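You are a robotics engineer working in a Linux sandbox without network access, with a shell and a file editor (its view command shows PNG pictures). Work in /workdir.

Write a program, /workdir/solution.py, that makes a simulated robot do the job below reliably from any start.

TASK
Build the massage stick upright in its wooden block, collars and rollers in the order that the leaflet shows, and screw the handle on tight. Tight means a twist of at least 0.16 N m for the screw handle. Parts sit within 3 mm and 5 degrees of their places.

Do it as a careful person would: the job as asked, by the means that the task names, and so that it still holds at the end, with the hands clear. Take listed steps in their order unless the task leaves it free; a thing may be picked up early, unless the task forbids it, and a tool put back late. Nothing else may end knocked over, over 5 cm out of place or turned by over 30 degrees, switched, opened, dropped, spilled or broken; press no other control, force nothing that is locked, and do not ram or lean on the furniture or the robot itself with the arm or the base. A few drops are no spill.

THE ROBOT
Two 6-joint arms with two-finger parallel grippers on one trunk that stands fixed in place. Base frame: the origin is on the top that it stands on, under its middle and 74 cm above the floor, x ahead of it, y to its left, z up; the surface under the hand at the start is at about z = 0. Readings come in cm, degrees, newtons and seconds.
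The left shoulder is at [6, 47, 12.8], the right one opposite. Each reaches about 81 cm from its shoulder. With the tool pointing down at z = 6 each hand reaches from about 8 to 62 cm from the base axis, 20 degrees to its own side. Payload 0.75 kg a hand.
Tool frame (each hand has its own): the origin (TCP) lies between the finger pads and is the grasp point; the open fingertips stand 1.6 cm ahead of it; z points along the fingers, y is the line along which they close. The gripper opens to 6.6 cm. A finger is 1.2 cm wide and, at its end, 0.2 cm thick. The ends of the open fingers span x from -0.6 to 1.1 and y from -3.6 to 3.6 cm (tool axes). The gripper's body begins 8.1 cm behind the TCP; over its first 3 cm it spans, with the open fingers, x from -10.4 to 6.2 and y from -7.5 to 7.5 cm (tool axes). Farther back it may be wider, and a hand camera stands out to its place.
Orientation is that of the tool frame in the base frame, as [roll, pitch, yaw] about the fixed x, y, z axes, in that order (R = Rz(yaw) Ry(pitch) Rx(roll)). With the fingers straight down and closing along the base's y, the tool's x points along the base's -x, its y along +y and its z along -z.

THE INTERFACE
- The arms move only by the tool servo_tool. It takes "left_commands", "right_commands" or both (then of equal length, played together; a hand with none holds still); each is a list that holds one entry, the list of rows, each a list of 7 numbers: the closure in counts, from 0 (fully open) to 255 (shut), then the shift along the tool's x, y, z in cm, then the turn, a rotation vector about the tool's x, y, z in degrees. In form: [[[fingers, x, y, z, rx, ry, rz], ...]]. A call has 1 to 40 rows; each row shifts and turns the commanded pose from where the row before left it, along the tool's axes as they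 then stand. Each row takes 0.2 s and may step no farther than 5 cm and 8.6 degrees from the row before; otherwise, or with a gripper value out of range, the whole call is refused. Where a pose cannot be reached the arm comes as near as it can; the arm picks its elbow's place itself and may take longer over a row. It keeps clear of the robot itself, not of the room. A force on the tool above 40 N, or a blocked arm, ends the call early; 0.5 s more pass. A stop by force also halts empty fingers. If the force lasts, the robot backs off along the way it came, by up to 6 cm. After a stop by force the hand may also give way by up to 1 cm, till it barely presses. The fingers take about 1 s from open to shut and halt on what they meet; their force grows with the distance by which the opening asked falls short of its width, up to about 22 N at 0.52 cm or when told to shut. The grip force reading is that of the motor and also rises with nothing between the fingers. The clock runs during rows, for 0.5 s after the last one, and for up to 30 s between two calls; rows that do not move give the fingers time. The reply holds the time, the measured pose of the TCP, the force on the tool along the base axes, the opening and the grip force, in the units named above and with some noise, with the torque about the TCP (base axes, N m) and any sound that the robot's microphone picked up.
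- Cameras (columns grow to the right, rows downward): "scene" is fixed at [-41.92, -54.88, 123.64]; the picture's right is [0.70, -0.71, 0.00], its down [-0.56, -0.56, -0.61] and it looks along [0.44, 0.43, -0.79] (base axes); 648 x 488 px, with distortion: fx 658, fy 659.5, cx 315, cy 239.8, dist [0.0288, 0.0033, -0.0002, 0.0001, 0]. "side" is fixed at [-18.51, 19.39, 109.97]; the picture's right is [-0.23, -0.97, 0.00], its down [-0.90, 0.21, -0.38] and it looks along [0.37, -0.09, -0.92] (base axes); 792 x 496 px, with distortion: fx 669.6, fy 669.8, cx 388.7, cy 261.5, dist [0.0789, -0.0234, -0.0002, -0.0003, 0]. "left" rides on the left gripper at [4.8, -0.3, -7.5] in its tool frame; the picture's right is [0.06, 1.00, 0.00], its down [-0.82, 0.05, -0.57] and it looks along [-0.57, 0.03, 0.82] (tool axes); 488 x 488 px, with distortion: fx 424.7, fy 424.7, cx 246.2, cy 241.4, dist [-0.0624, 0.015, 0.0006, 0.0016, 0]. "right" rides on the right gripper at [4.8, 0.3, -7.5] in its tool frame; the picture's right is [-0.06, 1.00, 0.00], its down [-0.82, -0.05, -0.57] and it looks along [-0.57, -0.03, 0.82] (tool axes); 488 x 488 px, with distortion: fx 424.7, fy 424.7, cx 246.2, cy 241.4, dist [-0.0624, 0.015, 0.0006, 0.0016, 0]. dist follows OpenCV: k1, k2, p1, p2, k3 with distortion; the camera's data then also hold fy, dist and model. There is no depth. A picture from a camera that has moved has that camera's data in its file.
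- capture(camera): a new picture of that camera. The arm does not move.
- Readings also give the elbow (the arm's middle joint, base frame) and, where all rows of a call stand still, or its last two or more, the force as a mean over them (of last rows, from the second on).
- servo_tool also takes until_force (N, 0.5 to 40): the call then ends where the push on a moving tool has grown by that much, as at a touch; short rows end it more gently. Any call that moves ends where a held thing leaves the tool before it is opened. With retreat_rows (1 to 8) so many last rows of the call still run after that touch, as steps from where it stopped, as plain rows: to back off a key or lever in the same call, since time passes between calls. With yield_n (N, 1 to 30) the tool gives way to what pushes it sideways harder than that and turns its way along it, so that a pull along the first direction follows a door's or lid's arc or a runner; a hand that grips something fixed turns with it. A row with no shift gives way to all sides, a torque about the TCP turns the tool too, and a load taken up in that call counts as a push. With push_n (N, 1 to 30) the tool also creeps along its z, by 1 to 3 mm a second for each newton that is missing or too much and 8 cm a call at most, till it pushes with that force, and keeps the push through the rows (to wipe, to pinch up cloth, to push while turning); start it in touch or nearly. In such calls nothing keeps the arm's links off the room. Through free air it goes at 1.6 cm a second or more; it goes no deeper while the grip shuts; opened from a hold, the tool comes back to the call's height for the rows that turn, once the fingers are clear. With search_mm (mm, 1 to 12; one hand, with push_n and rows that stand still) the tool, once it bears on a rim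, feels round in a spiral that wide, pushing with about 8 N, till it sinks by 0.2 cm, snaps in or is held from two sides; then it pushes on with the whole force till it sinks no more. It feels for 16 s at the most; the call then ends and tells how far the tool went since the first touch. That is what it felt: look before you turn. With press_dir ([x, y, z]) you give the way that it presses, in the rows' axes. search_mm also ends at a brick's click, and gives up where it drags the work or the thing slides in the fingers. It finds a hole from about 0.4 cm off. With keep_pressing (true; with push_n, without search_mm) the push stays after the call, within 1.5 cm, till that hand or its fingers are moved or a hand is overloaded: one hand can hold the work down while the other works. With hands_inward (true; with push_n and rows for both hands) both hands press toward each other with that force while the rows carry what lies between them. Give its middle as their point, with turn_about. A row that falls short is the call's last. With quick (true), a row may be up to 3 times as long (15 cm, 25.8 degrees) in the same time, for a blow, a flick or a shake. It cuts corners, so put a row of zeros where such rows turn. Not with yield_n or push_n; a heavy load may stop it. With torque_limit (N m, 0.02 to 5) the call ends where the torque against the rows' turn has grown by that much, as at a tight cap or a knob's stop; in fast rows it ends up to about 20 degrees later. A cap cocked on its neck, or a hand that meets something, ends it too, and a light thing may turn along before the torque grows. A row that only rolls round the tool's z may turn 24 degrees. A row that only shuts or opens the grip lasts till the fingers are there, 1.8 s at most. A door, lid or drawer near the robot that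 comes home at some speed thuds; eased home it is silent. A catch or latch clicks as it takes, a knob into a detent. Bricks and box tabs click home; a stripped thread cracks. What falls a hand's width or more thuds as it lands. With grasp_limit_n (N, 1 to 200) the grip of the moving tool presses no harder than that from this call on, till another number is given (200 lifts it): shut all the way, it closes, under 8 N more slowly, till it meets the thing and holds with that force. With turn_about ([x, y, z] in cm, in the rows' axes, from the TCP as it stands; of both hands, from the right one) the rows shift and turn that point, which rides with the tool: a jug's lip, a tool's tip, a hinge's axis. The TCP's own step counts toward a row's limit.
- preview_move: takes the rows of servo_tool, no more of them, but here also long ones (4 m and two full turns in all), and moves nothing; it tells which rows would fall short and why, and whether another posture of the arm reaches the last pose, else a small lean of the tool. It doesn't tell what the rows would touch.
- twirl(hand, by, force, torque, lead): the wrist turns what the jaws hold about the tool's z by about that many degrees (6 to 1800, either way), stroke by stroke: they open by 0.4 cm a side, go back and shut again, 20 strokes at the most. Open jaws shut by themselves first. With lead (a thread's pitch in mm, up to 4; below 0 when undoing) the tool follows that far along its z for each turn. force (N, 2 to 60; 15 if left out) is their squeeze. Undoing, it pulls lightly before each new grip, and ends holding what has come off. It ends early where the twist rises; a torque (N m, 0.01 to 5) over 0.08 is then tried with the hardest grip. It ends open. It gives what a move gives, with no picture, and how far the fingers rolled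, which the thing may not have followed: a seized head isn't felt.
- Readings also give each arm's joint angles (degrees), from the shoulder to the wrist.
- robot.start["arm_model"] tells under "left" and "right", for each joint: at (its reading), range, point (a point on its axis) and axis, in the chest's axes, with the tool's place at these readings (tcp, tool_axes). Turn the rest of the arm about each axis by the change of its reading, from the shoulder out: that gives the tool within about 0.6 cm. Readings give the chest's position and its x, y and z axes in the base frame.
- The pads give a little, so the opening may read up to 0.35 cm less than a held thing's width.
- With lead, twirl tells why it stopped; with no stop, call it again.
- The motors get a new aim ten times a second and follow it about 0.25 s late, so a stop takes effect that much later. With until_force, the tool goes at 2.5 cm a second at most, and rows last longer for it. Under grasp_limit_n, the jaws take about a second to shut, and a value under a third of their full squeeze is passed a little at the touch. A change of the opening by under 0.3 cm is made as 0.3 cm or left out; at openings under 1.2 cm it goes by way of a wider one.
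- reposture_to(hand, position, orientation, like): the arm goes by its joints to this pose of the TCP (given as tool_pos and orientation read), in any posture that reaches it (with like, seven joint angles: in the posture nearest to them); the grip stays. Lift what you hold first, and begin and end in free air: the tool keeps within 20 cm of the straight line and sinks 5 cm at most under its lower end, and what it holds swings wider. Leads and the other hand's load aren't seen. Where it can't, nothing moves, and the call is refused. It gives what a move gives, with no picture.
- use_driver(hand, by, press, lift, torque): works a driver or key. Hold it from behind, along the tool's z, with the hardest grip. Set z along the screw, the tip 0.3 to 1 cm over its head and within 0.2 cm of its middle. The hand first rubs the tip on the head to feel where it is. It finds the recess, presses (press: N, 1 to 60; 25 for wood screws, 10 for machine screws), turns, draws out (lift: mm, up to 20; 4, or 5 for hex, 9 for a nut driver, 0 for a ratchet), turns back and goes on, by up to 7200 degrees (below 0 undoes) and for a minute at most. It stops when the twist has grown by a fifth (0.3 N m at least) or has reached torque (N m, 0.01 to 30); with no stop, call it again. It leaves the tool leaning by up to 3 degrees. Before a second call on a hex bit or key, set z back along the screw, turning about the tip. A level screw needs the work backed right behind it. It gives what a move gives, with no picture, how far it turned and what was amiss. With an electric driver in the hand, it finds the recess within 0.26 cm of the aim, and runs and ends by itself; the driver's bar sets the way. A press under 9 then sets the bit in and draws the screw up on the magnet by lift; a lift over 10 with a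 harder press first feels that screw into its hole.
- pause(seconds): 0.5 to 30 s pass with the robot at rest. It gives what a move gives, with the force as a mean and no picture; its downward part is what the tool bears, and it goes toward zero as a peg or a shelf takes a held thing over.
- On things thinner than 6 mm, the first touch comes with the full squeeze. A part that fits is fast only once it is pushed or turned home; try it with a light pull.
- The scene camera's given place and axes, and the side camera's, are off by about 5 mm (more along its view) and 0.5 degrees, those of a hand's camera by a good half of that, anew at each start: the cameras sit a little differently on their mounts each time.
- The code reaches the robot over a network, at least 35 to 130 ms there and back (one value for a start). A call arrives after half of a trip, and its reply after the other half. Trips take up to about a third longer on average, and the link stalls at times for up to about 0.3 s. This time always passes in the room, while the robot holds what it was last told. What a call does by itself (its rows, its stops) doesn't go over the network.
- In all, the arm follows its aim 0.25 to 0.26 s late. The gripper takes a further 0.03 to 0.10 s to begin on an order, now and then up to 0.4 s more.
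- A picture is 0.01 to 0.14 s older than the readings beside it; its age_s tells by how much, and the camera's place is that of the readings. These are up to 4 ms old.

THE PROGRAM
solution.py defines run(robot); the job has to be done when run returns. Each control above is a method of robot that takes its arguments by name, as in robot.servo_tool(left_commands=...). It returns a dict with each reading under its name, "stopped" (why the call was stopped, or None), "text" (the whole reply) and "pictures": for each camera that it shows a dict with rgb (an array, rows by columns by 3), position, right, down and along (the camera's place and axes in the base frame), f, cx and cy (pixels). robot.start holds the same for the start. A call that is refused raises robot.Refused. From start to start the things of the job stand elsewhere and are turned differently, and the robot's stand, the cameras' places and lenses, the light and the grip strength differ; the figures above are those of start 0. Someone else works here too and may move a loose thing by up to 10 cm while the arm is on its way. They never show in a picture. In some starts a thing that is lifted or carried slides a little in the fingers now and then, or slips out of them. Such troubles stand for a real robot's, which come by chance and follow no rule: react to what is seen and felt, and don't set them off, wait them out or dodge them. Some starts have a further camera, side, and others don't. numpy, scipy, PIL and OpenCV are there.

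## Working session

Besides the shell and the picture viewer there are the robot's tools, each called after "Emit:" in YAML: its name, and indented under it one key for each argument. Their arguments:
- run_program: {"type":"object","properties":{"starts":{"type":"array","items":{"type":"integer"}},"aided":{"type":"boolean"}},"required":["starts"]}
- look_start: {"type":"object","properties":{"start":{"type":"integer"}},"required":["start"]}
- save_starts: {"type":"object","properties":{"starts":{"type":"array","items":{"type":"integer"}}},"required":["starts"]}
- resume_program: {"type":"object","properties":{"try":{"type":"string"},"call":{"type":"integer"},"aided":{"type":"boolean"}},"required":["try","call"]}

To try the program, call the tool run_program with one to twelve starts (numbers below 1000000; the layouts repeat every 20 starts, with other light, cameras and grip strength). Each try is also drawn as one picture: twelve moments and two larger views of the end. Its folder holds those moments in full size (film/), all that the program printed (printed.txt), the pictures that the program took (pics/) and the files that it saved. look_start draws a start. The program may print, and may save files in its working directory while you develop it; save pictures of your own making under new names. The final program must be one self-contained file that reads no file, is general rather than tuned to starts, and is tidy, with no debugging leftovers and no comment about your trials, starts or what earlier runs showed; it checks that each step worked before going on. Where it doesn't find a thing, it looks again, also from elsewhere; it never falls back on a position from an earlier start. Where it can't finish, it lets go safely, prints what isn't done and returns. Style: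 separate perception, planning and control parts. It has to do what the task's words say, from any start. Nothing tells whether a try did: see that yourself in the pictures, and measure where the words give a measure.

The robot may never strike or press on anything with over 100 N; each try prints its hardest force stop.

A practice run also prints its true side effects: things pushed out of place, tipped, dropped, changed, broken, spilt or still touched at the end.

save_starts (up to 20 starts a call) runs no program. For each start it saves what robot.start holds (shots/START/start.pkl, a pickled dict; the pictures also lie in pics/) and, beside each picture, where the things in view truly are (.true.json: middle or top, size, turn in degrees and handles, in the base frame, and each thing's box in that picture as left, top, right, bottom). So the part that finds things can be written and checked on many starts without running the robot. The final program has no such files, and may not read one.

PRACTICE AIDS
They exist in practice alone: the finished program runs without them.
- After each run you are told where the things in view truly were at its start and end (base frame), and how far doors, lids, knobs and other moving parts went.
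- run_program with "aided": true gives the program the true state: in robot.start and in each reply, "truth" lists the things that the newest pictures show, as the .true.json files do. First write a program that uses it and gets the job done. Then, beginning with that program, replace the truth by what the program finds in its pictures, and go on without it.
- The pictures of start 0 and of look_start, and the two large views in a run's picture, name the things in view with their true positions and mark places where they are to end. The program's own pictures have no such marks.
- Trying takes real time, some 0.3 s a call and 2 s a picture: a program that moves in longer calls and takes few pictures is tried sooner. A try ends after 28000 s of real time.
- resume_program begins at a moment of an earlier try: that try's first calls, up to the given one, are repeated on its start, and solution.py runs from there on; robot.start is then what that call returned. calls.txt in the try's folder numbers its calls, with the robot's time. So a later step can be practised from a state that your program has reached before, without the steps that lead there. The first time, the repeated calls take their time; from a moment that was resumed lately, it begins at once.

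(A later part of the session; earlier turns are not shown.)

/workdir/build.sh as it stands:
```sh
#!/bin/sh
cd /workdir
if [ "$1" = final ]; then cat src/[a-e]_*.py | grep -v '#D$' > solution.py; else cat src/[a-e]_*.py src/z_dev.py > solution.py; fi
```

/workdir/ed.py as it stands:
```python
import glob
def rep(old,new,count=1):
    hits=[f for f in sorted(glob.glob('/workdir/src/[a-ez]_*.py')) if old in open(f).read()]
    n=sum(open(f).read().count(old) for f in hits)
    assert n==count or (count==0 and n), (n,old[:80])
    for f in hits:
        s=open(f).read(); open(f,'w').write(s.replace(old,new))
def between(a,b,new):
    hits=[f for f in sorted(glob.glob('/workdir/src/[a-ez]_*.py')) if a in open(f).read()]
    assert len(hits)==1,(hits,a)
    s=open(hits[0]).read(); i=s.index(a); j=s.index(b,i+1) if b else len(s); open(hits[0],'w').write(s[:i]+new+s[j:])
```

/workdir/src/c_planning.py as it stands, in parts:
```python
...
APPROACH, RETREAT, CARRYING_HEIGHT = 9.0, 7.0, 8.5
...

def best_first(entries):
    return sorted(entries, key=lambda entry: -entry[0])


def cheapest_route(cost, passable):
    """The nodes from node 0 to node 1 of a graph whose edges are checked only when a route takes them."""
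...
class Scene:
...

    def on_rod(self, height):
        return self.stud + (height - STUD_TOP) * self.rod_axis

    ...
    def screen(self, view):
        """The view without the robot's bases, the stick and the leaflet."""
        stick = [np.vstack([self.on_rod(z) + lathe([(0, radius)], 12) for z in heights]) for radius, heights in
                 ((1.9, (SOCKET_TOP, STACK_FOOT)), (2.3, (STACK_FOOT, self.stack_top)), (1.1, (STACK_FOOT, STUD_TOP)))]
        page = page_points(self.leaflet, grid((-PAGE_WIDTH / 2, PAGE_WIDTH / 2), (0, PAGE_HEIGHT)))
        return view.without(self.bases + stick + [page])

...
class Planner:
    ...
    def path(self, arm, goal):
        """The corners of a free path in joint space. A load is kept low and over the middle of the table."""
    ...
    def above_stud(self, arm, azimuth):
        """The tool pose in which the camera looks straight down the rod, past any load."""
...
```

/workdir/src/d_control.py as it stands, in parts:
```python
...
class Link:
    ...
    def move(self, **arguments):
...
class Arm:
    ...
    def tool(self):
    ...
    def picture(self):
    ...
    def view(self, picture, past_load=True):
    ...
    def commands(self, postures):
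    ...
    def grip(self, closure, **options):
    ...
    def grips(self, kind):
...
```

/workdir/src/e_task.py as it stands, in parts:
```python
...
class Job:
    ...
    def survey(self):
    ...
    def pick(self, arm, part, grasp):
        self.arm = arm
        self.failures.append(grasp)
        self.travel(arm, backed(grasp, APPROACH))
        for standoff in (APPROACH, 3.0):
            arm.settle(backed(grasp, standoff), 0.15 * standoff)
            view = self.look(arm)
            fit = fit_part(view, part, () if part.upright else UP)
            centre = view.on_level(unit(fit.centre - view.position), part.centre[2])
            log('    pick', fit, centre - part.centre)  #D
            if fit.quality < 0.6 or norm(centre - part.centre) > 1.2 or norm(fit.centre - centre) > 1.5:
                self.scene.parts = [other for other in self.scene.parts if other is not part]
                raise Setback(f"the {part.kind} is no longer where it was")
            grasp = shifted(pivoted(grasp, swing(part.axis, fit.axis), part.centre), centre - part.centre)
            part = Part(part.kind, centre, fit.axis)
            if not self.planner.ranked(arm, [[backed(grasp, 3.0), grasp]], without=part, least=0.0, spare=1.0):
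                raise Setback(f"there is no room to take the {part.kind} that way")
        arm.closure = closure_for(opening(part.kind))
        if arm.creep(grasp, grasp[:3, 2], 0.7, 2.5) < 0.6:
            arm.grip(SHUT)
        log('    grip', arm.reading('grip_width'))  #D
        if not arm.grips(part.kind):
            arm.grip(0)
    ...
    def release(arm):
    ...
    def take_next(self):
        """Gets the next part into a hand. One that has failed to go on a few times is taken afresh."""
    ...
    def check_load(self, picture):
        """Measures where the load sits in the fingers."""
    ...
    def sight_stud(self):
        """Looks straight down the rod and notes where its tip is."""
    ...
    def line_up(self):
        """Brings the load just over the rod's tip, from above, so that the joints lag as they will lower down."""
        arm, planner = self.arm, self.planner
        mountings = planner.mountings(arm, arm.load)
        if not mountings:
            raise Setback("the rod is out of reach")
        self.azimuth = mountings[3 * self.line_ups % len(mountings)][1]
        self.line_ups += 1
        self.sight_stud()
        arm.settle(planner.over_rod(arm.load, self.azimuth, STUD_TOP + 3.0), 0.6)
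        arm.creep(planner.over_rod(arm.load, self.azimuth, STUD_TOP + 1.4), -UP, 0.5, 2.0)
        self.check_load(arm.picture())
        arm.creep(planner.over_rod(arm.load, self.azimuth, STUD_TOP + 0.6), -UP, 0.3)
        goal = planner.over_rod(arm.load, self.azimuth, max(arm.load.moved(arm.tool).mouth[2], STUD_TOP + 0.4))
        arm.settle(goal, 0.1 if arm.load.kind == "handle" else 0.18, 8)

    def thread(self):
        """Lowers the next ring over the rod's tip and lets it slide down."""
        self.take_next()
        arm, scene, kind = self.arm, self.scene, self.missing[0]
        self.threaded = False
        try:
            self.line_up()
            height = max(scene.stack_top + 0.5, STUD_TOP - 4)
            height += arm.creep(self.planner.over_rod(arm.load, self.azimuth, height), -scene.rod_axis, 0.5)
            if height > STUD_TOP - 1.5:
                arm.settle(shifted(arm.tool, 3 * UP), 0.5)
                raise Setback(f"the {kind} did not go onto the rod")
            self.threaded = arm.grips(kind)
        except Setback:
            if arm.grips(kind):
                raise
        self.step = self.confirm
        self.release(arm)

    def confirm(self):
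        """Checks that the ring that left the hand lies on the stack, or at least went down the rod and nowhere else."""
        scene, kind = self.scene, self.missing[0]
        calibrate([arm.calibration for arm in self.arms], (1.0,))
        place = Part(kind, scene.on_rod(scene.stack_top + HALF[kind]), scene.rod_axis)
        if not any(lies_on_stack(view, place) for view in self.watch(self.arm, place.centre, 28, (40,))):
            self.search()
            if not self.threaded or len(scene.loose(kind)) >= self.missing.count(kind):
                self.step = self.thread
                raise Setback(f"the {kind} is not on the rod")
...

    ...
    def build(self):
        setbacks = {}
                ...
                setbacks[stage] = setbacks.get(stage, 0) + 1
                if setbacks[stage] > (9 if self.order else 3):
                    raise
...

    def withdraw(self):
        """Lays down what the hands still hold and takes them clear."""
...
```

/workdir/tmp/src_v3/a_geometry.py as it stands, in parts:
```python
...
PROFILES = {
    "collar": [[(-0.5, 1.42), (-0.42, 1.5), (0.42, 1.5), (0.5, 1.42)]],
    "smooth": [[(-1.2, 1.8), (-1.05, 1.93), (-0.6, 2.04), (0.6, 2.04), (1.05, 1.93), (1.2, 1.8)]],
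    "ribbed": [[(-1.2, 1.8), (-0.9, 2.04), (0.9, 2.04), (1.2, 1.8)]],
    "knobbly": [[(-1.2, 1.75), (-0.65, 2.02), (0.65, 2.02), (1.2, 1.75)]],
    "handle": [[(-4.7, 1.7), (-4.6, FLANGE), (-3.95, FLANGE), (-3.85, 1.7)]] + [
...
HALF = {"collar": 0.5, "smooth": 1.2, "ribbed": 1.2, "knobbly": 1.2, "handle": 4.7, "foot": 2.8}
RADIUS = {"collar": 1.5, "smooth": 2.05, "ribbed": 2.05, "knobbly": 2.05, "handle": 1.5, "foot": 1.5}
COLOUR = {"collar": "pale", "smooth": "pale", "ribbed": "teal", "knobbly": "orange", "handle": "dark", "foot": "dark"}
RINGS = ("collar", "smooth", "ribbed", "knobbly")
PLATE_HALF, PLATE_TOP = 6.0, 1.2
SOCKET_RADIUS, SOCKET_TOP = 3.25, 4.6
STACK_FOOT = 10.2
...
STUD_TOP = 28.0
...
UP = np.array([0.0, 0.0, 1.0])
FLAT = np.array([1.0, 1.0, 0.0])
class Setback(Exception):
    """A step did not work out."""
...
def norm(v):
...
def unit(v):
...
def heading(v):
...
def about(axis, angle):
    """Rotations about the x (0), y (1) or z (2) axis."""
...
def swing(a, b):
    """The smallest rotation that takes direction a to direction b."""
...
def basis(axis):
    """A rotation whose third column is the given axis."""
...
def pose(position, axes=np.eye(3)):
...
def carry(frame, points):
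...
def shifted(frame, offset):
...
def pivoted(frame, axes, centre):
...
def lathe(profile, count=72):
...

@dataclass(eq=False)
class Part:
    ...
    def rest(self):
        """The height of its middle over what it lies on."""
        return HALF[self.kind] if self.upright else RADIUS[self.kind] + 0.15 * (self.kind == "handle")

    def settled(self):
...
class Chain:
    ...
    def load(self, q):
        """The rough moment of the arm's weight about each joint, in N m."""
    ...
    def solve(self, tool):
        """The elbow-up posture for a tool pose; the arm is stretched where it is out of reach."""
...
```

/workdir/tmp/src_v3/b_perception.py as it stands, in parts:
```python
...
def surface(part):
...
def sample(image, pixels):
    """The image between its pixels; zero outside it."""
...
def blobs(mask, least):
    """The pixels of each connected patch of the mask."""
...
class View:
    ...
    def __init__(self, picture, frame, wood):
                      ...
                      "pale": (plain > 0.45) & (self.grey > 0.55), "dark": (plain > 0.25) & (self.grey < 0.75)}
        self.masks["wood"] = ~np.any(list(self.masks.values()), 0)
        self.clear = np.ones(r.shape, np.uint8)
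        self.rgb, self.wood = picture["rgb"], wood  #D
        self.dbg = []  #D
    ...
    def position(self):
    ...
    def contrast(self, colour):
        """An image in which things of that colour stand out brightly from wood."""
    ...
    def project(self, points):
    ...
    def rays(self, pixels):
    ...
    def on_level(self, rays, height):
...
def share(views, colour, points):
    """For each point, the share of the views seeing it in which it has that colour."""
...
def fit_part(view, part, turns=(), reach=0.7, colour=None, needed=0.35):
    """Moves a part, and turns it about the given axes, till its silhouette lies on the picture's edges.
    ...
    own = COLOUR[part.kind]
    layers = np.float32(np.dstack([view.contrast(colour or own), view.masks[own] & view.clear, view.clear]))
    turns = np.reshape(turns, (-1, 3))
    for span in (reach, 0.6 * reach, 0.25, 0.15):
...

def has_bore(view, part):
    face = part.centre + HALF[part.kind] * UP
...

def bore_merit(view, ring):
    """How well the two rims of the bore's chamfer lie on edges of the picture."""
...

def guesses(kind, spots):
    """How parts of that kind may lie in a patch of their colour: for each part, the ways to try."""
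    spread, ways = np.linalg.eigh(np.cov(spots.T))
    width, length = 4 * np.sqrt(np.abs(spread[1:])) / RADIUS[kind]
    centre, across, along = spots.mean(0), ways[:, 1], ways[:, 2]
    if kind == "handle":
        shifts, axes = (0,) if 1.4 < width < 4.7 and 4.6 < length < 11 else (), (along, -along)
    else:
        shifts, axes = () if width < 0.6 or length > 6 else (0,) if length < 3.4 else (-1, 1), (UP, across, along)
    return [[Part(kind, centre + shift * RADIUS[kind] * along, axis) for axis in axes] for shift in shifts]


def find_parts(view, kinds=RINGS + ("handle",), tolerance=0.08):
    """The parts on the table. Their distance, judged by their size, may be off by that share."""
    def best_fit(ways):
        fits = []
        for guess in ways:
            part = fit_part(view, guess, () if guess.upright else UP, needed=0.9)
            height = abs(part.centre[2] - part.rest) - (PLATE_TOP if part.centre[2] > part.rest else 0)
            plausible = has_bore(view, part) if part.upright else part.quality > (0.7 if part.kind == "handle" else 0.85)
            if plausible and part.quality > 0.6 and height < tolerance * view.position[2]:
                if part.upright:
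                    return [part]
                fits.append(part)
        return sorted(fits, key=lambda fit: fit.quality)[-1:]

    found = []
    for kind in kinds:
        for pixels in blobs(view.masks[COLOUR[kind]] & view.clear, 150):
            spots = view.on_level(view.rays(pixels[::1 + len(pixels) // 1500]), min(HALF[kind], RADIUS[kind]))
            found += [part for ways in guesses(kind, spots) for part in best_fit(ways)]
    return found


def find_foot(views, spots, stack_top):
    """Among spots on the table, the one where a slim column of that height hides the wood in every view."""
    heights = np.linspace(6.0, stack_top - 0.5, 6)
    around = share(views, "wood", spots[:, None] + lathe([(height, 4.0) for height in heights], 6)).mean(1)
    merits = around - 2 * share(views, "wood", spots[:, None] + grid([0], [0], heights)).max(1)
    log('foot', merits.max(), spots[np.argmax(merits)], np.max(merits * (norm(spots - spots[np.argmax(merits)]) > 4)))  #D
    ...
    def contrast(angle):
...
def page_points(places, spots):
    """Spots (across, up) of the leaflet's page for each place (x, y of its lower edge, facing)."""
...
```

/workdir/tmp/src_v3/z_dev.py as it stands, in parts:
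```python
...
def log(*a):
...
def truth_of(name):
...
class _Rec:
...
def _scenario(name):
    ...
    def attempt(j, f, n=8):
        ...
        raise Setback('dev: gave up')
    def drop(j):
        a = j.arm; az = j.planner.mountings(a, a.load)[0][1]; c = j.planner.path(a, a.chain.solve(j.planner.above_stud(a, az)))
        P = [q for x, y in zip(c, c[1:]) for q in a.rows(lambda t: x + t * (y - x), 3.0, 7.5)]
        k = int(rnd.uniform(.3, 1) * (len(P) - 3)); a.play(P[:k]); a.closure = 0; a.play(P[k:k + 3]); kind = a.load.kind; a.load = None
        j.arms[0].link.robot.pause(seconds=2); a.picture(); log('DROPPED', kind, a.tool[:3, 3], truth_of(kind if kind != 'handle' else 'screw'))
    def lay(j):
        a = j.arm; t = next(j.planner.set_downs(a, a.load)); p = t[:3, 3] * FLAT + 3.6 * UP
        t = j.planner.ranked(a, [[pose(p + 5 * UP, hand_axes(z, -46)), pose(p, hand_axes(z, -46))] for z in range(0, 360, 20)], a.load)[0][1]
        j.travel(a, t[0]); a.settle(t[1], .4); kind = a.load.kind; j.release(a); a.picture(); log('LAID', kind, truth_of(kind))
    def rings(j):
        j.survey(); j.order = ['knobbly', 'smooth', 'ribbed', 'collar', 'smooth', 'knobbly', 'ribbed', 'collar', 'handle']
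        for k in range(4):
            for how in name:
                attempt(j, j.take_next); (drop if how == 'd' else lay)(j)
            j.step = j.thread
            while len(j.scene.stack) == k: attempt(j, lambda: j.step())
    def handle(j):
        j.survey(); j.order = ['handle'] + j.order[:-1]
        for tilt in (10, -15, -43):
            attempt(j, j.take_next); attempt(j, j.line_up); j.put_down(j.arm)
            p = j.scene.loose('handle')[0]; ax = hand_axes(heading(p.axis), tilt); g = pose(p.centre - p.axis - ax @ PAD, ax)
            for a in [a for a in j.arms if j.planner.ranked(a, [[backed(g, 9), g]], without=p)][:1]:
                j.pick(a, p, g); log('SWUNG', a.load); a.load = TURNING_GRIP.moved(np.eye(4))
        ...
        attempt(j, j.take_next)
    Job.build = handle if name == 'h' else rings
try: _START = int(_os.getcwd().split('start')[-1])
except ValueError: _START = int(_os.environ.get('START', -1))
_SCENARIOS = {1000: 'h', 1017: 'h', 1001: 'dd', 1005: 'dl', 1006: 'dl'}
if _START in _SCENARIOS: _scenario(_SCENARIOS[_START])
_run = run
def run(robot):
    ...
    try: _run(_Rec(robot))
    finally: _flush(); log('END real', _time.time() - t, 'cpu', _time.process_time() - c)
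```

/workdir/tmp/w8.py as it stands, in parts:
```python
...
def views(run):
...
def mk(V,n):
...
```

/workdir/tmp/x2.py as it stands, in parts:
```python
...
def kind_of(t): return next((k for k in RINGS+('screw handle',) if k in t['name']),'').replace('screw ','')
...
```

View /workdir/tmp/a.png

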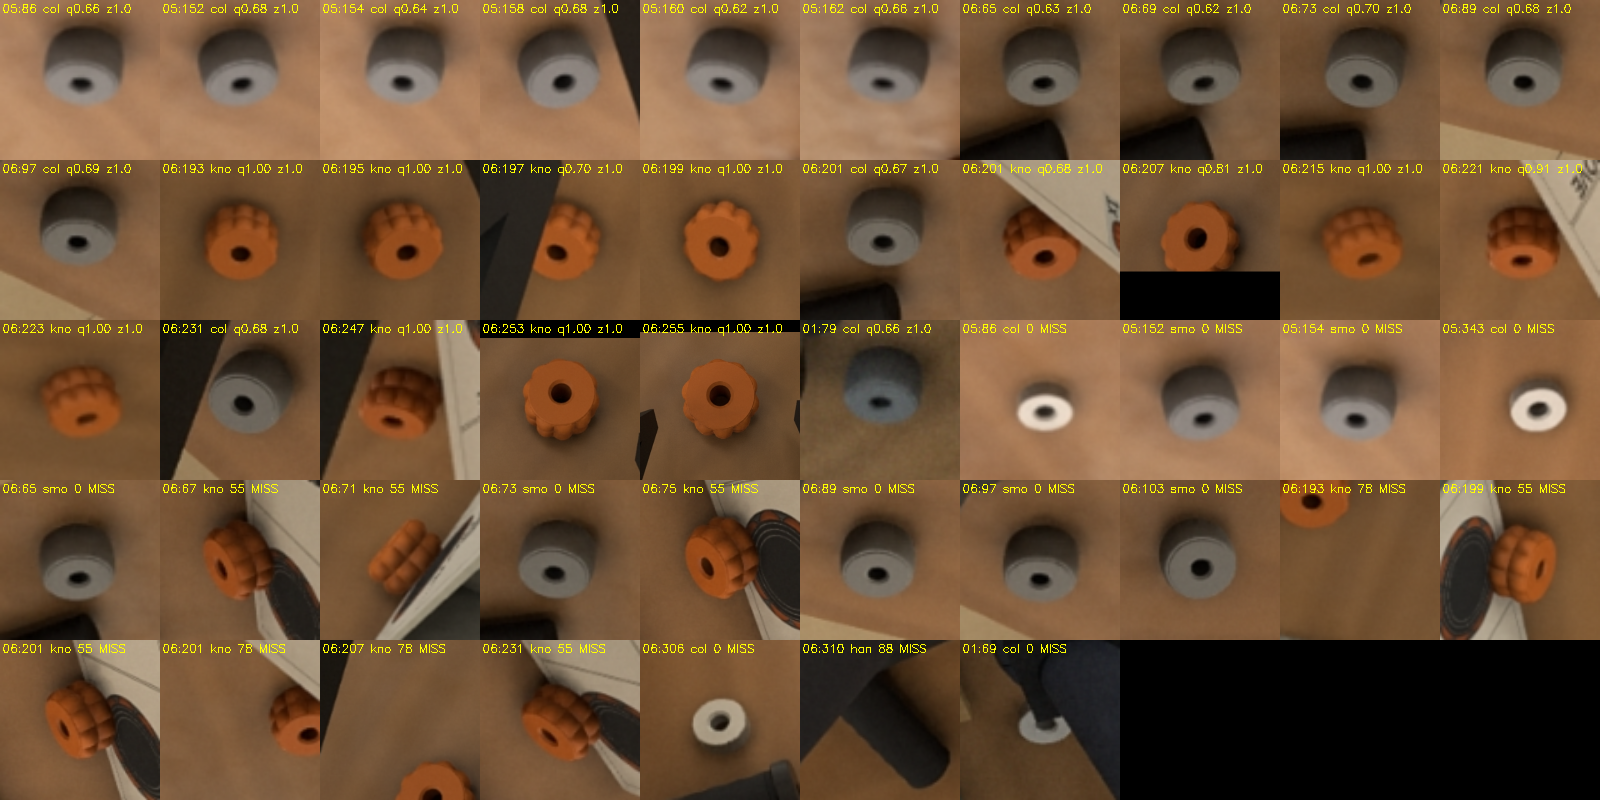

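```bash
cd /workdir && cat replay.py tmp/u4.py; ls tmp/*.pkl; cat > tmp/x3.py <<'EOF'
import sys,time; sys.path.insert(0,'tmp')
from x2 import *
for run in sys.argv[1:]:
    V,S=views(run); B={'collar':[],'smooth':[]}
    for n in V:
        s=S[n]
        if s['foot'] is None: continue
        v=mk(V,n)
        for t in s['truth']:
            k=kind_of(t); c=np.array(t['centre'])
            if k in B and 0<c[2]<3 and sample(v.clear,v.project(c+lathe([(0,4)],12))).min()>.5 and share([v],'pale',c+lathe([(HALF[k],1)],12)).mean()>.6:
                g=np.percentile(sample(v.grey,v.project(c+lathe([(HALF[k],1)],12))),70); B[k].append((g,g/np.median(sample(v.grey,v.project(c*FLAT+lathe([(0,4)],12)))),g/np.median(sample(v.tint[...,0],v.project(c*FLAT+lathe([(0,4)],12))))))
    for k in B: print(run,k,len(B[k]),np.percentile(B[k],[0,50,100],axis=0).T.round(2).tolist())
EOF
python tmp/x3.py 018_start1005 018_start1006 018_start1001 018_start1000 018_start1017
```

```text
import sys,glob,pickle,os
def records(run):
    d=(glob.glob(f'/workdir/runs/{run}') or glob.glob(f'/workdir/runs/{run}_*'))[0]; f=open(d+'/rec.pkl','rb'); out=[]
    try:
        while True: out.append(pickle.load(f))
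    except EOFError: return d,out
class Done(BaseException): pass
class Fake:
    class Refused(Exception): pass
    def __init__(s,rec,upto): s.start=rec[0]; s.rec=rec; s.k=0; s.upto=upto
    def __getattr__(s,name):
        def call(**kw):
            s.k+=1
            if s.k>=len(s.rec) or s.k>s.upto: raise Done
            if s.rec[s.k][0]!=name: print('DIVERGED',s.k,name); raise Done
            return s.rec[s.k][2]
        return call
def replay(run,upto=10**9,own=True,quiet=True):
    """own: with the run's own program. Returns its globals; g['VIEWS'][n] are (picture, frame, wood, clear, tool)"""
    d,rec=records(run); g={'__name__':'__main__'}
    exec(compile(open(d+'/solution.py' if own else '/workdir/solution.py').read(),'solution.py','exec'),g)
    os.makedirs('/workdir/tmp/replay',exist_ok=True); g['_S']['out']='/workdir/tmp/replay'
    if quiet: g['log']=lambda *a:None
    g['VIEWS']={}; sv=g['seen_view']
    def seen(v):
        n=g['_S']['ids'][id(v.rgb)]; g['VIEWS'][n]=(list(rec[n][2]['pictures'].values())[0],v.frame,[a for a in g['JOB'].arms if a.side==rec[n][1]['camera']][0].wood,v.clear,v.tool)
        if not quiet: sv(v)
    g['seen_view']=seen
    init=g['Job'].__init__
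    def i2(s,r): g['JOB']=s; init(s,r)
    g['Job'].__init__=i2; g['REC']=rec
    try: g['run'](Fake(rec,upto))
    except Done: pass
    return g
def fresh():
    g={'__name__':'__main__'}; exec(compile(''.join(open(f).read() for f in sorted(glob.glob('/workdir/src/[a-ez]_*.py'))),'src','exec'),g); return g
def view(G,g,n):
    p,f,w,c,t=g['VIEWS'][n]; v=G['View'](p,f,w); v.clear=c; v.tool=t; return v
if __name__=='__main__': replay(sys.argv[1],int(sys.argv[2]) if len(sys.argv)>2 else 10**9,False,False)
import sys; sys.path.insert(0,'.')
from replay import *
import io,contextlib
for s in sys.argv[1:]:
    b=io.StringIO()
    with contextlib.redirect_stdout(b): g=replay(f'016_start{s}',44,False,False)
    print(s,[l for l in b.getvalue().split('\n') if 'foot' in l or 'DIV' in l],len(g['JOB'].scene.parts))
tmp/015_start3.pkl
tmp/015_start3.v2.pkl
tmp/015_start8.pkl
tmp/015_start8.v2.pkl
tmp/017_start22.v2.pkl
tmp/017_start29.v2.pkl
tmp/017_start30.v2.pkl
tmp/017_start36.v2.pkl
tmp/guard.pkl
tmp/obs.pkl
018_start1005 collar 21 [[1.41, 1.75, 2.09], [1.38, 1.72, 1.96], [1.54, 1.73, 1.92]]
018_start1005 smooth 20 [[0.96, 1.23, 1.39], [0.87, 1.16, 1.28], [0.93, 1.24, 1.31]]
018_start1006 collar 34 [[1.65, 1.87, 2.16], [1.64, 1.87, 2.28], [1.73, 1.92, 2.66]]
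018_start1006 smooth 34 [[0.98, 1.24, 1.42], [1.16, 1.24, 1.4], [1.24, 1.29, 1.98]]
018_start1001 collar 18 [[1.7, 1.9, 2.19], [1.78, 1.95, 2.72], [1.85, 1.93, 3.07]]
018_start1001 smooth 10 [[1.01, 1.19, 1.26], [1.23, 1.28, 1.34], [1.22, 1.27, 1.36]]Traceback (most recent call last):
  File "/workdir/tmp/x3.py", line 13, in <module>
    for k in B: print(run,k,len(B[k]),np.percentile(B[k],[0,50,100],axis=0).T.round(2).tolist())
                                      ~~~~~~~~~~~~~^^^^^^^^^^^^^^^^^^^^^^^^
    return _quantile_unchecked(
        a, q, axis, out, overwrite_input, method, keepdims, weights)
    return _ureduce(a,
                    func=_quantile_ureduce_func,
    ...<5 lines>...
                    overwrite_input=overwrite_input,
                    method=method)
    r = func(a, **kwargs)
    result = _quantile(arr,
                       quantiles=q,
    ...<2 lines>...
                       out=out,
                       weights=wgt)
    slices_having_nans = np.isnan(arr[-1, ...])
                                  ~~~^^^^^^^^^
IndexError: index -1 is out of bounds for axis 0 with size 0
```

```bash
cd /workdir && cat > tmp/e3.py <<'EOF'
import sys; sys.path.insert(0,'.')
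from ed import *
between('''def has_bore(''','''def bore_merit(''','''def looks_right(view, ring):
    """Whether a ring shows its bore where that should be in sight, and is as white or as grey as its kind."""
    facing = ring.axis @ unit(view.position - ring.centre)
    face = pose(ring.centre, basis(np.sign(facing) * ring.axis)) @ pose(HALF[ring.kind] * UP)
    bore, rim, body, table = (sample(view.grey, view.project(points)) for points in (
        carry(face, lathe([(-0.15, 0.3)], 8)), carry(face, lathe([(0, 1.05)], 12)),
        0.75 * surface(ring) + 0.25 * ring.centre, ring.centre + lathe([(0, 4.0)], 24)))
    low, high = {"collar": (1.35, np.inf), "smooth": (0, 1.7)}.get(ring.kind, (0, np.inf))
    whiteness = np.percentile(body, 85) / np.clip(np.percentile(table, 60), 0.6, 1.2)
    return low < whiteness < high and (abs(facing) < 0.35 or bore.min() < 0.8 * np.median(rim))


''')
between('''def guesses(''','''def find_foot(''','''def guesses(kind, spots):
    """How parts of that kind may lie in a patch of their colour: for each part, the ways to try."""
    spread, ways = np.linalg.eigh(np.cov(spots.T))
    width, length = 4 * np.sqrt(np.abs(spread[1:])) / RADIUS[kind]
    centre, across, along = spots.mean(0), ways[:, 1], ways[:, 2]
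    if kind == "handle":
        shifts, axes = (0,) if 1.4 < width < 4.7 and 4.6 < length < 11 else (), [along, -along]
    else:
        shifts = () if width < 0.6 or length > 6 else (0,) if length < 3.4 else (-1, 1)
        axes = [UP, across, along] + [unit(UP + way) for way in (across, -across, along, -along)]
    return [[Part(kind, centre + shift * RADIUS[kind] * along, axis) for axis in axes] for shift in shifts]


def best_fit(view, ways, tolerance):
    """Of the ways in which one part may lie, the one that suits the view best, as a list of one or none."""
    fits = []
    for guess in ways:
        handle, flat = guess.kind == "handle", guess.axis[2] == 1
        part = fit_part(view, guess, UP if handle or flat else basis(guess.axis).T[:2], needed=0.8)
        height = abs(part.centre[2] - part.rest) - (PLATE_TOP if part.centre[2] > part.rest else 0)
        part.quality -= 0.1 * (not flat)
        if part.quality > 0.55 and height < tolerance * view.position[2] and (handle or looks_right(view, part)):
            fits.append(part)
            if flat and part.quality > 0.85:
                break
    return sorted(fits, key=lambda fit: fit.quality)[-1:]


def find_parts(view, kinds=RINGS + ("handle",), tolerance=0.08):
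    """The parts on the table. Their distance, judged by their size, may be off by that share."""
    found = []
    for kind in kinds:
        for pixels in blobs(view.masks[COLOUR[kind]] & view.clear, 150):
            spots = view.on_level(view.rays(pixels[::1 + len(pixels) // 1500]), min(HALF[kind], RADIUS[kind]))
            found += [part for ways in guesses(kind, spots) for part in best_fit(view, ways, tolerance)]
    return found


''')
rep('''    layers = np.float32(np.dstack([view.contrast(colour or own), view.masks[own] & view.clear, view.clear]))
''','''    inside = view.masks["plain" if own == "pale" else own] & view.clear
    layers = np.float32(np.dstack([view.contrast(colour or own), inside, view.clear]))
''')
rep('''        self.masks["wood"] =''','''        self.masks["plain"] = (plain > 0.3) & (self.grey > 0.3)
        self.masks["wood"] =''')
rep('''        return HALF[self.kind] if self.upright else RADIUS[self.kind] + 0.15 * (self.kind == "handle")
''','''        extent = np.vstack(PROFILES[self.kind]) @ [self.axis[2], norm(self.axis[:2])]
        return extent.max() - 0.15 * (self.kind == "handle")
''')
EOF
python tmp/e3.py; python - <<'EOF'
import sys; sys.path.insert(0,'/workdir')
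from ed import *
rep('''        self.masks["plain"] = (plain > 0.3) & (self.grey > 0.3)
        self.masks["wood"] = ~np.any(list(self.masks.values()), 0)
''','''        self.masks["wood"] = ~np.any(list(self.masks.values()), 0)
        self.masks["plain"] = (plain > 0.3) & (self.grey > 0.3)
''')
EOF
./build.sh; python tmp/x2.py 018_start1005 018_start1006:0-190 018_start1006:256-999 018_start1001
```

```text
[(('collar', 'flat', False), 2), (('collar', 'flat', True), 63), (('fp', 'collar'), 2), (('fp', 'knobbly'), 4), (('handle', 'side', False), 1), (('handle', 'side', True), 10), (('knobbly', 'flat', True), 27), (('knobbly', 'lean', True), 6), (('knobbly', 'side', True), 3), (('ribbed', 'flat', True), 83), (('smooth', 'flat', False), 3), (('smooth', 'flat', True), 35), (('smooth', 'side', True), 1)] 0.5609599497624699
[('05', 86, 'collar', 0, 15, 73, 0.87), ('05', 86, 'knobbly', 90, -42, 138, 0.9), ('05', 89, 'knobbly', 90, -49, 29, 0.9), ('05', 92, 'knobbly', 90, -90, 9, 0.88), ('05', 128, 'collar', 0, 7, 119, 0.78), ('05', 152, 'collar', 0, 14, 62, 0.87), ('05', 154, 'collar', 0, 15, 70, 0.87), ('05', 156, 'collar', 0, 50, 79, 0.82), ('05', 156, 'knobbly', 0, 10, 122, 0.82), ('05', 160, 'smooth', 0, 44, 51, 0.56), ('05', 160, 'collar', 0, 14, 79, 0.86), ('05', 162, 'smooth', 90, -1, 78, 0.7), ('05', 164, 'collar', 0, 15, 79, 0.86), ('05', 172, 'smooth', 0, 9, 40, 0.66), ('05', 172, 'collar', 0, 15, 115, 0.9), ('05', 174, 'smooth', 90, -8, 80, 0.76), ('05', 180, 'smooth', 90, -1, 85, 0.66), ('05', 188, 'collar', 0, 15, 10, 0.9), ('05', 200, 'collar', 0, 59, 168, 0.64), ('05', 214, 'collar', 0, 15, 23, 0.9), ('05', 218, 'collar', 0, 19, 29, 0.66), ('05', 224, 'knobbly', 0, 23, 8, 0.72), ('05', 224, 'smooth', 90, -2, 87, 0.9), ('05', 243, 'smooth', 90, -2, 89, 0.76), ('05',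 245, 'collar', 0, 15, 42, 0.77), ('05', 310, 'smooth', 90, -1, 85, 0.84), ('05', 328, 'collar', 0, 17, 79, 0.9), ('05', 335, 'smooth', 90, -4, 82, 0.9), ('05', 337, 'smooth', 90, 0, 89, 0.86), ('05', 341, 'smooth', 90, -4, 81, 0.82), ('05', 343, 'collar', 0, 16, 41, 0.9), ('05', 345, 'collar', 0, 29, 151, 0.9), ('05', 372, 'smooth', 90, -3, 91, 0.9), ('05', 374, 'smooth', 90, 0, 88, 0.9), ('05', 396, 'smooth', 90, -2, 88, 0.9), ('05', 398, 'collar', 0, 14, 175, 0.83), ('06', 65, 'knobbly', 55, 2, 86, 0.68), ('06', 65, 'collar', 0, 15, 17, 0.86), ('06', 67, 'knobbly', 55, -1, 84, 0.62), ('06', 67, 'knobbly', 0, 22, 65, 0.68), ('06', 69, 'knobbly', 55, 2, 86, 0.59), ('06', 69, 'smooth', 0, 40, 76, 0.67), ('06', 69, 'collar', 0, 16, 27, 0.86), ('06', 71, 'knobbly', 55, 0, 84, 0.76), ('06', 73, 'collar', 0, 45, 169, 0.63), ('06', 73, 'knobbly', 55, 1, 85, 0.64), ('06', 73, 'smooth', 0, 30, 50, 0.72), ('06', 75, 'knobbly', 55, -10, 75, 0.59), ('06', 75, 'smooth', 0, 27, 102, 0.86), ('06', 79, 'collar', 0, 20, 151, 0.65), ('06', 81, 'ribbed', 0, 29, 128, 0.59), ('06', 81, 'collar', 0, 16, 175, 0.9), ('06', 93, 'collar', 0, 16, 22, 0.9), ('06', 95, 'knobbly', 55, -2, 82, 0.64), ('06', 97, 'collar', 0, 45, 26, 0.89), ('06', 99, 'smooth', 0, 30, 109, 0.61), ('06', 283, 'collar', 0, 15, 88, 0.82), ('06', 304, 'collar', 0, 17, 31, 0.9), ('06', 306, 'collar', 0, 17, 22, 0.9), ('06', 357, 'smooth', 0, 12, 97, 0.68), ('06', 365, 'knobbly', 55, -3, 86, 0.61), ('06', 373, 'knobbly', 55, -1, 85, 0.73), ('06', 383, 'knobbly', 55, 11, 100, 0.68), ('06', 385, 'knobbly', 55, 12, 106, 0.64), ('06', 389, 'knobbly', 55, 2, 83, 0.55), ('01', 63, 'knobbly', 0, 71, 12, 0.8), ('01', 65, 'knobbly', 0, 35, 115, 0.89), ('01', 67, 'collar', 0, 17, 166, 0.9), ('01', 79, 'collar', 0, 16, 139, 0.68), ('01',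 81, 'ribbed', 0, 8, 40, 0.59), ('01', 83, 'collar', 0, 18, 147, 0.9)]/workdir/tmp/x2.py:23: RuntimeWarning: invalid value encountered in arccos
  ti=min(m[0]['tilt'],180-m[0]['tilt']); e=np.degrees(np.arccos(abs(p.axis[2])))-ti
```

View /workdir/tmp/a.png

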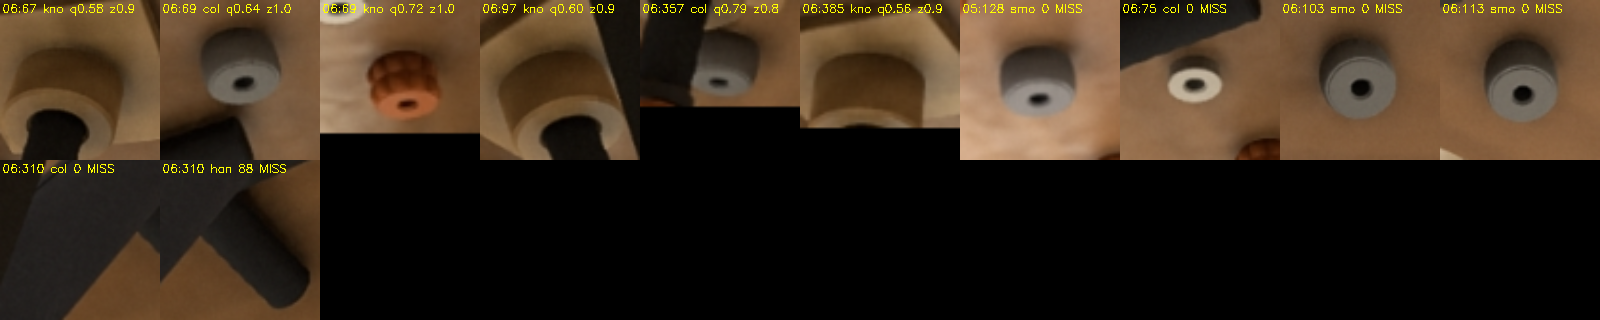

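```bash
cd /workdir && cat > tmp/e4.py <<'EOF'
import sys; sys.path.insert(0,'.')
from ed import *
between('''def best_fit(''','''def find_parts(''','''def best_fit(view, ways, tolerance):
    """Of the ways in which one part may lie, the one that suits the view best, as a list of one or none."""
    fits = []
    for guess in ways:
        handle, flat = guess.kind == "handle", guess.axis is UP
        part = fit_part(view, guess, UP if handle or flat else basis(guess.axis).T[:2], needed=0.8)
        height = abs(part.centre[2] - part.rest) - (PLATE_TOP if part.centre[2] > part.rest else 0)
        if part.quality > 0.65 and height < tolerance * view.position[2] and (handle or looks_right(view, part)):
            part.quality -= 0 if flat else 0.08 if abs(part.axis[2]) < 0.25 else 0.2
            merit = part.quality + (0 if handle else bore_merit(view, part))
            part.axis = UP if abs(part.axis[2]) > 0.88 else part.axis
            fits.append((merit, part))
            if flat and merit > 1.4:
                break
    return [part for _, part in best_first(fits)[:1]]


''')
rep('''def best_first(entries):
    return sorted(entries, key=lambda entry: -entry[0])


''','')
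rep('''@dataclass(eq=False)''','''def best_first(entries):
    return sorted(entries, key=lambda entry: -entry[0])


@dataclass(eq=False)''')
between('''        stick = [np.vstack([self.on_rod(z)''','''        page = page_points(self.leaflet, grid''','''        heights = (PLATE_TOP, SOCKET_TOP, STACK_FOOT, self.stack_top, STUD_TOP)
        stick = [np.vstack([self.on_rod(z) + lathe([(0, radius)], 12) for z in ends])
                 for radius, *ends in zip((SOCKET_RADIUS, 1.9, 2.3, 1.1), heights, heights[1:])]
''')
EOF
python tmp/e4.py; ./build.sh; python tmp/x2.py 018_start1005 018_start1006:0-190 018_start1006:256-999 018_start1001
```

```text
[(('collar', 'flat', False), 3), (('collar', 'flat', True), 62), (('fp', 'collar'), 1), (('handle', 'side', False), 1), (('handle', 'side', True), 10), (('knobbly', 'flat', True), 27), (('knobbly', 'lean', True), 6), (('knobbly', 'side', True), 3), (('ribbed', 'flat', True), 83), (('smooth', 'flat', False), 3), (('smooth', 'flat', True), 35), (('smooth', 'side', True), 1)] 0.5073241036513756
[('05', 86, 'knobbly', 90, -5, 89, 0.92), ('05', 89, 'knobbly', 90, -2, 89, 0.92), ('05', 92, 'knobbly', 90, -2, 86, 0.85), ('05', 130, 'smooth', 0, 32, 88, 0.45), ('05', 156, 'collar', 0, 50, 79, 0.72), ('05', 160, 'smooth', 0, 44, 51, 0.46), ('05', 162, 'smooth', 90, -1, 78, 0.72), ('05', 172, 'collar', 0, 41, 142, 0.67), ('05', 174, 'smooth', 90, -8, 80, 0.78), ('05', 180, 'smooth', 90, -1, 85, 0.68), ('05', 200, 'collar', 0, 85, 166, 0.61), ('05', 218, 'collar', 0, 79, 42, 0.67), ('05', 224, 'knobbly', 0, 61, 163, 0.61), ('05', 224, 'smooth', 90, -2, 87, 0.92), ('05', 243, 'smooth', 90, -2, 89, 0.78), ('05', 310, 'smooth', 90, -1, 85, 0.86), ('05', 328, 'collar', 0, 85, 81, 0.92), ('05', 335, 'smooth', 90, -4, 82, 0.92), ('05', 337, 'smooth',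 90, 0, 89, 0.88), ('05', 341, 'smooth', 90, -4, 81, 0.84), ('05', 343, 'collar', 0, 83, 42, 0.92), ('05', 372, 'smooth', 90, -3, 91, 0.92), ('05', 374, 'smooth', 90, 0, 88, 0.92), ('05', 396, 'smooth', 90, -2, 88, 0.92), ('06', 65, 'knobbly', 55, 2, 86, 0.58), ('06', 67, 'knobbly', 55, -1, 84, 0.52), ('06', 69, 'knobbly', 55, 2, 86, 0.49), ('06', 69, 'smooth', 0, 40, 76, 0.57), ('06', 71, 'knobbly', 55, 33, 180, 0.64), ('06', 73, 'collar', 0, 45, 169, 0.53), ('06', 73, 'knobbly', 55, 1, 85, 0.54), ('06', 75, 'knobbly', 55, 2, 85, 0.49), ('06', 81, 'ribbed', 0, 29, 128, 0.49), ('06', 81, 'collar', 0, 87, 174, 0.92), ('06', 93, 'collar', 0, 80, 24, 0.92), ('06', 95, 'knobbly', 55, -55, 93, 0.49), ('06', 97, 'collar', 0, 45, 26, 0.79), ('06', 99, 'smooth', 0, 30, 109, 0.51), ('06', 283, 'collar', 0, 81, 82, 0.84), ('06', 304, 'collar', 0, 85, 31, 0.92), ('06', 306, 'collar', 0, 86, 23, 0.92), ('06', 365, 'knobbly', 55, 4, 87, 0.49), ('06', 373, 'knobbly', 55, 9, 79, 0.62), ('06', 383, 'knobbly', 55, 5, 16, 0.45), ('06', 385, 'knobbly', 55, 12, 106, 0.54), ('06', 389, 'knobbly', 55, 6, 85, 0.45), ('01', 63, 'knobbly', 0, 68, 21, 0.63), ('01', 79, 'collar', 0, 80, 159, 0.63), ('01', 83, 'collar', 0, 79, 147, 0.92)]
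```

View /workdir/tmp/a.png

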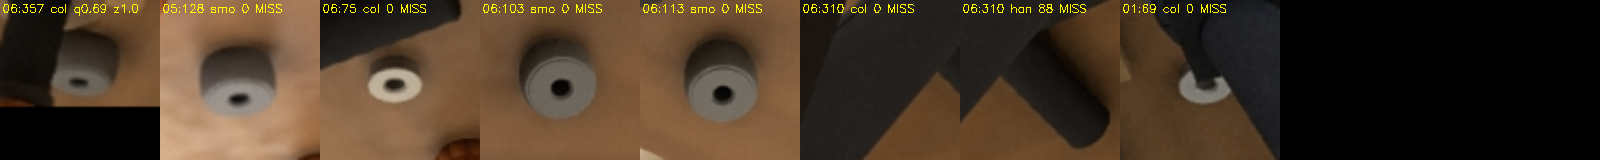

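```bash
cd /workdir && cat > tmp/e5.py <<'EOF'
import sys; sys.path.insert(0,'.')
from ed import *
between('''            part.quality -= 0 if flat''','''    return [part for _, part in best_first(fits)[:1]]''','''            doubt = 0 if abs(part.axis[2]) > 0.88 else 0.15 if abs(part.axis[2]) < 0.25 else 0.3
            fits.append((part.quality - doubt + (0 if handle else bore_merit(view, part)), part))
            if flat and fits[0][0] > 1.3:
                break
            if not (flat or handle):
                part.axis, part.quality = part.axis if doubt else UP, 0.74 * part.quality
''')
EOF
python tmp/e5.py; ./build.sh; python tmp/x2.py 018_start1005 018_start1006:0-190 018_start1006:256-999 018_start1001
```

```text
[(('collar', 'flat', False), 3), (('collar', 'flat', True), 62), (('fp', 'collar'), 1), (('handle', 'side', False), 1), (('handle', 'side', True), 10), (('knobbly', 'flat', True), 27), (('knobbly', 'lean', True), 6), (('knobbly', 'side', True), 3), (('ribbed', 'flat', True), 83), (('smooth', 'flat', False), 3), (('smooth', 'flat', True), 35), (('smooth', 'side', True), 1)] 0.5504045299601779
[('05', 86, 'knobbly', 90, -5, 89, 0.74), ('05', 89, 'knobbly', 90, -2, 89, 0.74), ('05', 92, 'knobbly', 90, -26, 95, 0.72), ('05', 130, 'smooth', 0, 32, 88, 0.48), ('05', 156, 'collar', 0, 50, 79, 0.68), ('05', 160, 'smooth', 0, 44, 51, 0.49), ('05', 162, 'smooth', 90, -1, 78, 0.59), ('05', 174, 'smooth', 90, -8, 80, 0.63), ('05', 180, 'smooth', 90, -1, 85, 0.56), ('05', 224, 'smooth', 90, -2, 87, 0.74), ('05', 243, 'smooth', 90, -2, 89, 0.64), ('05', 310, 'smooth', 90, -1, 85, 0.7), ('05', 335, 'smooth', 90, -4, 82, 0.74), ('05', 337, 'smooth', 90, 0, 89, 0.71), ('05', 341, 'smooth', 90, -4, 81, 0.68), ('05', 372, 'smooth', 90, -3, 91, 0.74), ('05', 374, 'smooth',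 90, 0, 88, 0.74), ('05', 396, 'smooth', 90, -2, 88, 0.74), ('06', 65, 'knobbly', 55, 2, 86, 0.58), ('06', 67, 'knobbly', 55, -55, 93, 0.49), ('06', 69, 'knobbly', 55, 2, 86, 0.51), ('06', 69, 'smooth', 0, 40, 76, 0.57), ('06', 71, 'knobbly', 55, 33, 180, 0.53), ('06', 73, 'collar', 0, 45, 169, 0.54), ('06', 73, 'knobbly', 55, 1, 85, 0.54), ('06', 75, 'knobbly', 55, 2, 85, 0.51), ('06', 81, 'ribbed', 0, 29, 128, 0.51), ('06', 95, 'knobbly', 55, -55, 93, 0.51), ('06', 99, 'smooth', 0, 30, 109, 0.53), ('06', 365, 'knobbly', 55, 4, 87, 0.51), ('06', 373, 'knobbly', 55, 9, 79, 0.61), ('06', 383, 'knobbly', 55, 5, 16, 0.48), ('06', 385, 'knobbly', 55, 12, 106, 0.54), ('06', 389, 'knobbly', 55, 6, 85, 0.48), ('01', 63, 'knobbly', 0, 68, 21, 0.62)]/workdir/tmp/x2.py:23: RuntimeWarning: invalid value encountered in arccos
  ti=min(m[0]['tilt'],180-m[0]['tilt']); e=np.degrees(np.arccos(abs(p.axis[2])))-ti
```

```bash
cd /workdir && cat > tmp/e6.py <<'EOF'
import sys; sys.path.insert(0,'.')
from ed import *
rep('''            fit = fit_part(view, part, () if part.upright else UP)
''','''            fit = fit_part(view, part, UP)
''')
rep('''            grasp = shifted(pivoted(grasp, swing(part.axis, fit.axis), part.centre), centre - part.centre)
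''','''            if standoff == APPROACH and self.scene.contradicts(part):
                raise Setback(f"the {part.kind} does not lie as it seemed to")
            turn = about(2, heading(fit.axis) - heading(part.axis))
            grasp = shifted(pivoted(grasp, turn, part.centre), centre - part.centre)
''')
rep('''    def on_rod(self, height):''','''    def contradicts(self, part):
        return any(other.kind != part.kind or abs(other.axis @ part.axis) < 0.7
                   for other in self.parts if norm(other.centre - part.centre) < 2.0)

    def on_rod(self, height):''')
rep('''            turn = about(2, heading(fit.axis) - heading(part.axis))
            grasp = shifted(pivoted(grasp, turn, part.centre), centre - part.centre)
''','''            grasp = shifted(pivoted(grasp, swing(part.axis * FLAT, fit.axis * FLAT), part.centre), centre - part.centre)
''')
between('''        mountings = planner.mountings(arm, arm.load)
        if not mountings:''','''        self.sight_stud()
''','''        self.line_ups += 1
        self.check_load(arm.picture())
        mountings = planner.mountings(arm, arm.load)
        if not mountings:
            raise Setback("the rod is out of reach")
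        self.azimuth = mountings[3 * (self.line_ups - 1) % len(mountings)][1]
''')
between('''        except Setback:
            if arm.grips(kind):
                raise''','''    def confirm(''','''        finally:
            if self.threaded or not arm.grips(kind):
                self.step = self.confirm
        self.release(arm)

''')
rep('(9 if self.order else 3)','(15 if self.order else 3)')
between('''    def drop(j):''','''    def lay(j):''','''    def drop(j):
        a = j.arm; az = j.planner.mountings(a, a.load)[0][1]; c = j.planner.path(a, a.chain.solve(j.planner.above_stud(a, az)))
        P = [q for x, y in zip(c, c[1:]) for q in a.rows(lambda t: x + t * (y - x), 3.0, 7.5)]; P += P[-1:] * 2
        lo = next(i for i, q in enumerate(P) if a.chain.tool(q)[2, 3] > 12); k = int(rnd.uniform(lo - 2, len(P) - 3))
        rows = a.commands(P[:k + 3])
        for r in rows[k:]: r[0] = 0
        if len(rows) > 40: a.link.move(**{a.side + '_commands': [rows[:-40]]})
        a.link.move(**{a.side + '_commands': [rows[-40:]]}); kind = a.load.kind; a.load = None; a.grip(0)
        j.arms[0].link.robot.pause(seconds=6); a.picture(); T = truth_of(kind if kind != 'handle' else 'screw'); log('DROPPED', kind, a.tool[:3, 3], T)
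        if sum(t[0][2] > -5 for t in T) < j.order.count(kind): del j.order[len(j.scene.stack)]; log('LOST', kind); return True
    def mess(j):
        j.survey()
        while j.missing:
            k = len(j.scene.stack); attempt(j, j.take_next)
            if drop(j): continue
            try:
                if j.missing == ['handle']: attempt(j, lambda: (j.take_next(), j.line_up())); log('HANDLE lined up'); break
                j.step = j.thread
                while len(j.scene.stack) == k: attempt(j, lambda: j.step())
            except Setback:
                log('GAVE UP', j.order[k]); del j.order[k]; j.withdraw()
''')
rep("Job.build = handle if name == 'h' else rings","Job.build = {'h': handle, 'm': mess}.get(name, rings)")
between("_SCENARIOS =","_run = run","""if _START >= 1000: _scenario({1: 'h', 2: 'm', 3: 'l'}[_START // 1000])
""")
EOF
python tmp/e6.py; ./build.sh; python tmp/t6.py | tail -20 | cut -c1-150
```

```text
0 cr7.0 cl7.0 sr7.0 sr6.1 rl7.1 rr7.1 kl7.2 kr7.1 hr4.4 az 146 [162.  90.] hold 22 [-59.  49.  74. -55.  91. 128.] 2.6
1 cl6.9 cl7.2 sr6.6 sl7.1 rl6.9 rl6.9 kl7.1 kr6.9 hr6.1 az 142 [158.  90.] hold 28 [-57.  46.  80. -55.  90. 132.] 2.5
2 cr6.9 cl6.4 sr6.1 sl7.1 rl6.9 rr7.0 kl7.1 kr6.9 hr6.8 az 142 [158.  90.] hold 24 [-57.  46.  80. -55.  90. 132.] 2.5
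3 cr7.1 cl7.1 sr6.5 sl6.4 rl7.0 rl6.5 kl6.7 kr7.1 hr5.5 az 146 [174.  90.] hold 20 [-60.  53.  66. -56.  92. 125.] 2.6
4 cr6.5 cl7.1 sr4.9 sl7.1 rl6.8 rl6.8 kl6.8 kr6.3 hr6.8 az 132 [152.  92.] hold 24 [-53.  35. 101. -65.  75. 134.] 2.3
5 cl6.3 cl7.2 sr6.3 sl6.5 rl7.1 rr6.1 kl7.0 kr6.3 hr4.5 az 128 [144.  92.] hold 32 [-54.  40.  91. -52.  89. 138.] 2.5
6 cr5.6 cl6.0 sl6.2 sl7.1 rl6.6 rr6.4 kl6.4 kr6.3 hr5.1 az 128 [144.  92.] hold 25 [-109.   38.  108.   74.   83. -146.] 2.2
7 cr6.2 cl6.5 sr6.3 sl7.0 rl6.2 rr6.3 kl6.5 kr6.3 hr6.4 az 128 [144.  92.] hold 32 [-54.  40.  91. -52.  89. 138.] 2.2
8 cl6.8 cl6.7 sl7.0 sl6.3 rl6.7 rr6.2 kl6.4 kr6.2 hr6.1 az 128 [144.  92.] hold 29 [-54.  40.  91. -52.  89. 138.] 2.6
9 cl6.6 cl6.4 sr6.3 sl6.8 rl7.2 rl6.3 kl6.5 kr6.2 hr5.6 az 127 [143.  91.] hold 32 [-54.  40.  91. -52.  89. 138.] 2.5
10 cr7.0 cl7.0 sl6.5 sl7.2 rl6.9 rl7.0 kl7.0 kr7.0 hr6.8 az 146 [174.  90.] hold 18 [-59.  43.  85. -67.  74. 125.] 2.8
11 cr6.3 cl7.2 sr6.3 sl7.0 rl7.1 rr6.2 kl7.1 kr6.3 hr5.1 az 127 [143.  91.] hold 32 [-52.  36.  99. -58.  82. 137.] 2.5
12 cr7.1 cl6.9 sr7.2 sl6.9 rl7.1 rr7.0 kl7.1 kr7.1 hr6.8 az 146 [174.  90.] hold 21 [-60.  53.  66. -56.  92. 125.] 2.9
13 cr6.3 cl7.0 sr6.4 sl7.1 rl7.1 rl6.8 kl6.9 kr6.2 hr5.4 az 127 [143.  91.] hold 36 [-50.  43.  98. -65.  91. 143.] 2.9
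14 cr7.1 cl7.1 sr6.5 sl6.9 rl7.1 rr7.0 kl6.9 kr6.5 hr6.5 az 146 [174.  90.] hold 23 [-57.  53.  75. -70.  90. 131.] 2.9
15 cl7.1 cr6.1 sr7.1 sl6.9 rl6.0 rr6.3 kl7.1 kr7.1 hr6.0 az 146 [170.  90.] hold 19 [-60.  53.  67. -56.  92. 125.] 3.0
16 cl6.3 cl7.2 sr6.4 sl7.0 rl6.0 rl7.0 kl6.9 kr6.3 hl6.6 az -14 [  6. -70.] hold 18 [  65.   52.   68.   71.   64. -112.] 2.7
17 cl6.7 cl6.9 sr6.9 sl6.6 rl5.9 rr6.6 kl6.6 kr6.7 hr3.6 az 142 [158.  90.] hold 26 [-57.  46.  80. -55.  90. 132.] 2.8
18 cr6.3 cl6.3 sl6.3 sl6.7 rl7.1 rr6.2 kl7.1 kl6.1 hr6.4 az 128 [144.  92.] hold 25 [-109.   38.  108.   74.   83. -146.] 2.7
19 cr6.5 cl6.8 sr6.4 sl7.0 rl7.0 rr5.7 kl7.2 kr6.5 hr5.9 az 132 [152.  92.] hold 31 [-52.  45.  93. -67.  91. 140.] 2.6
```

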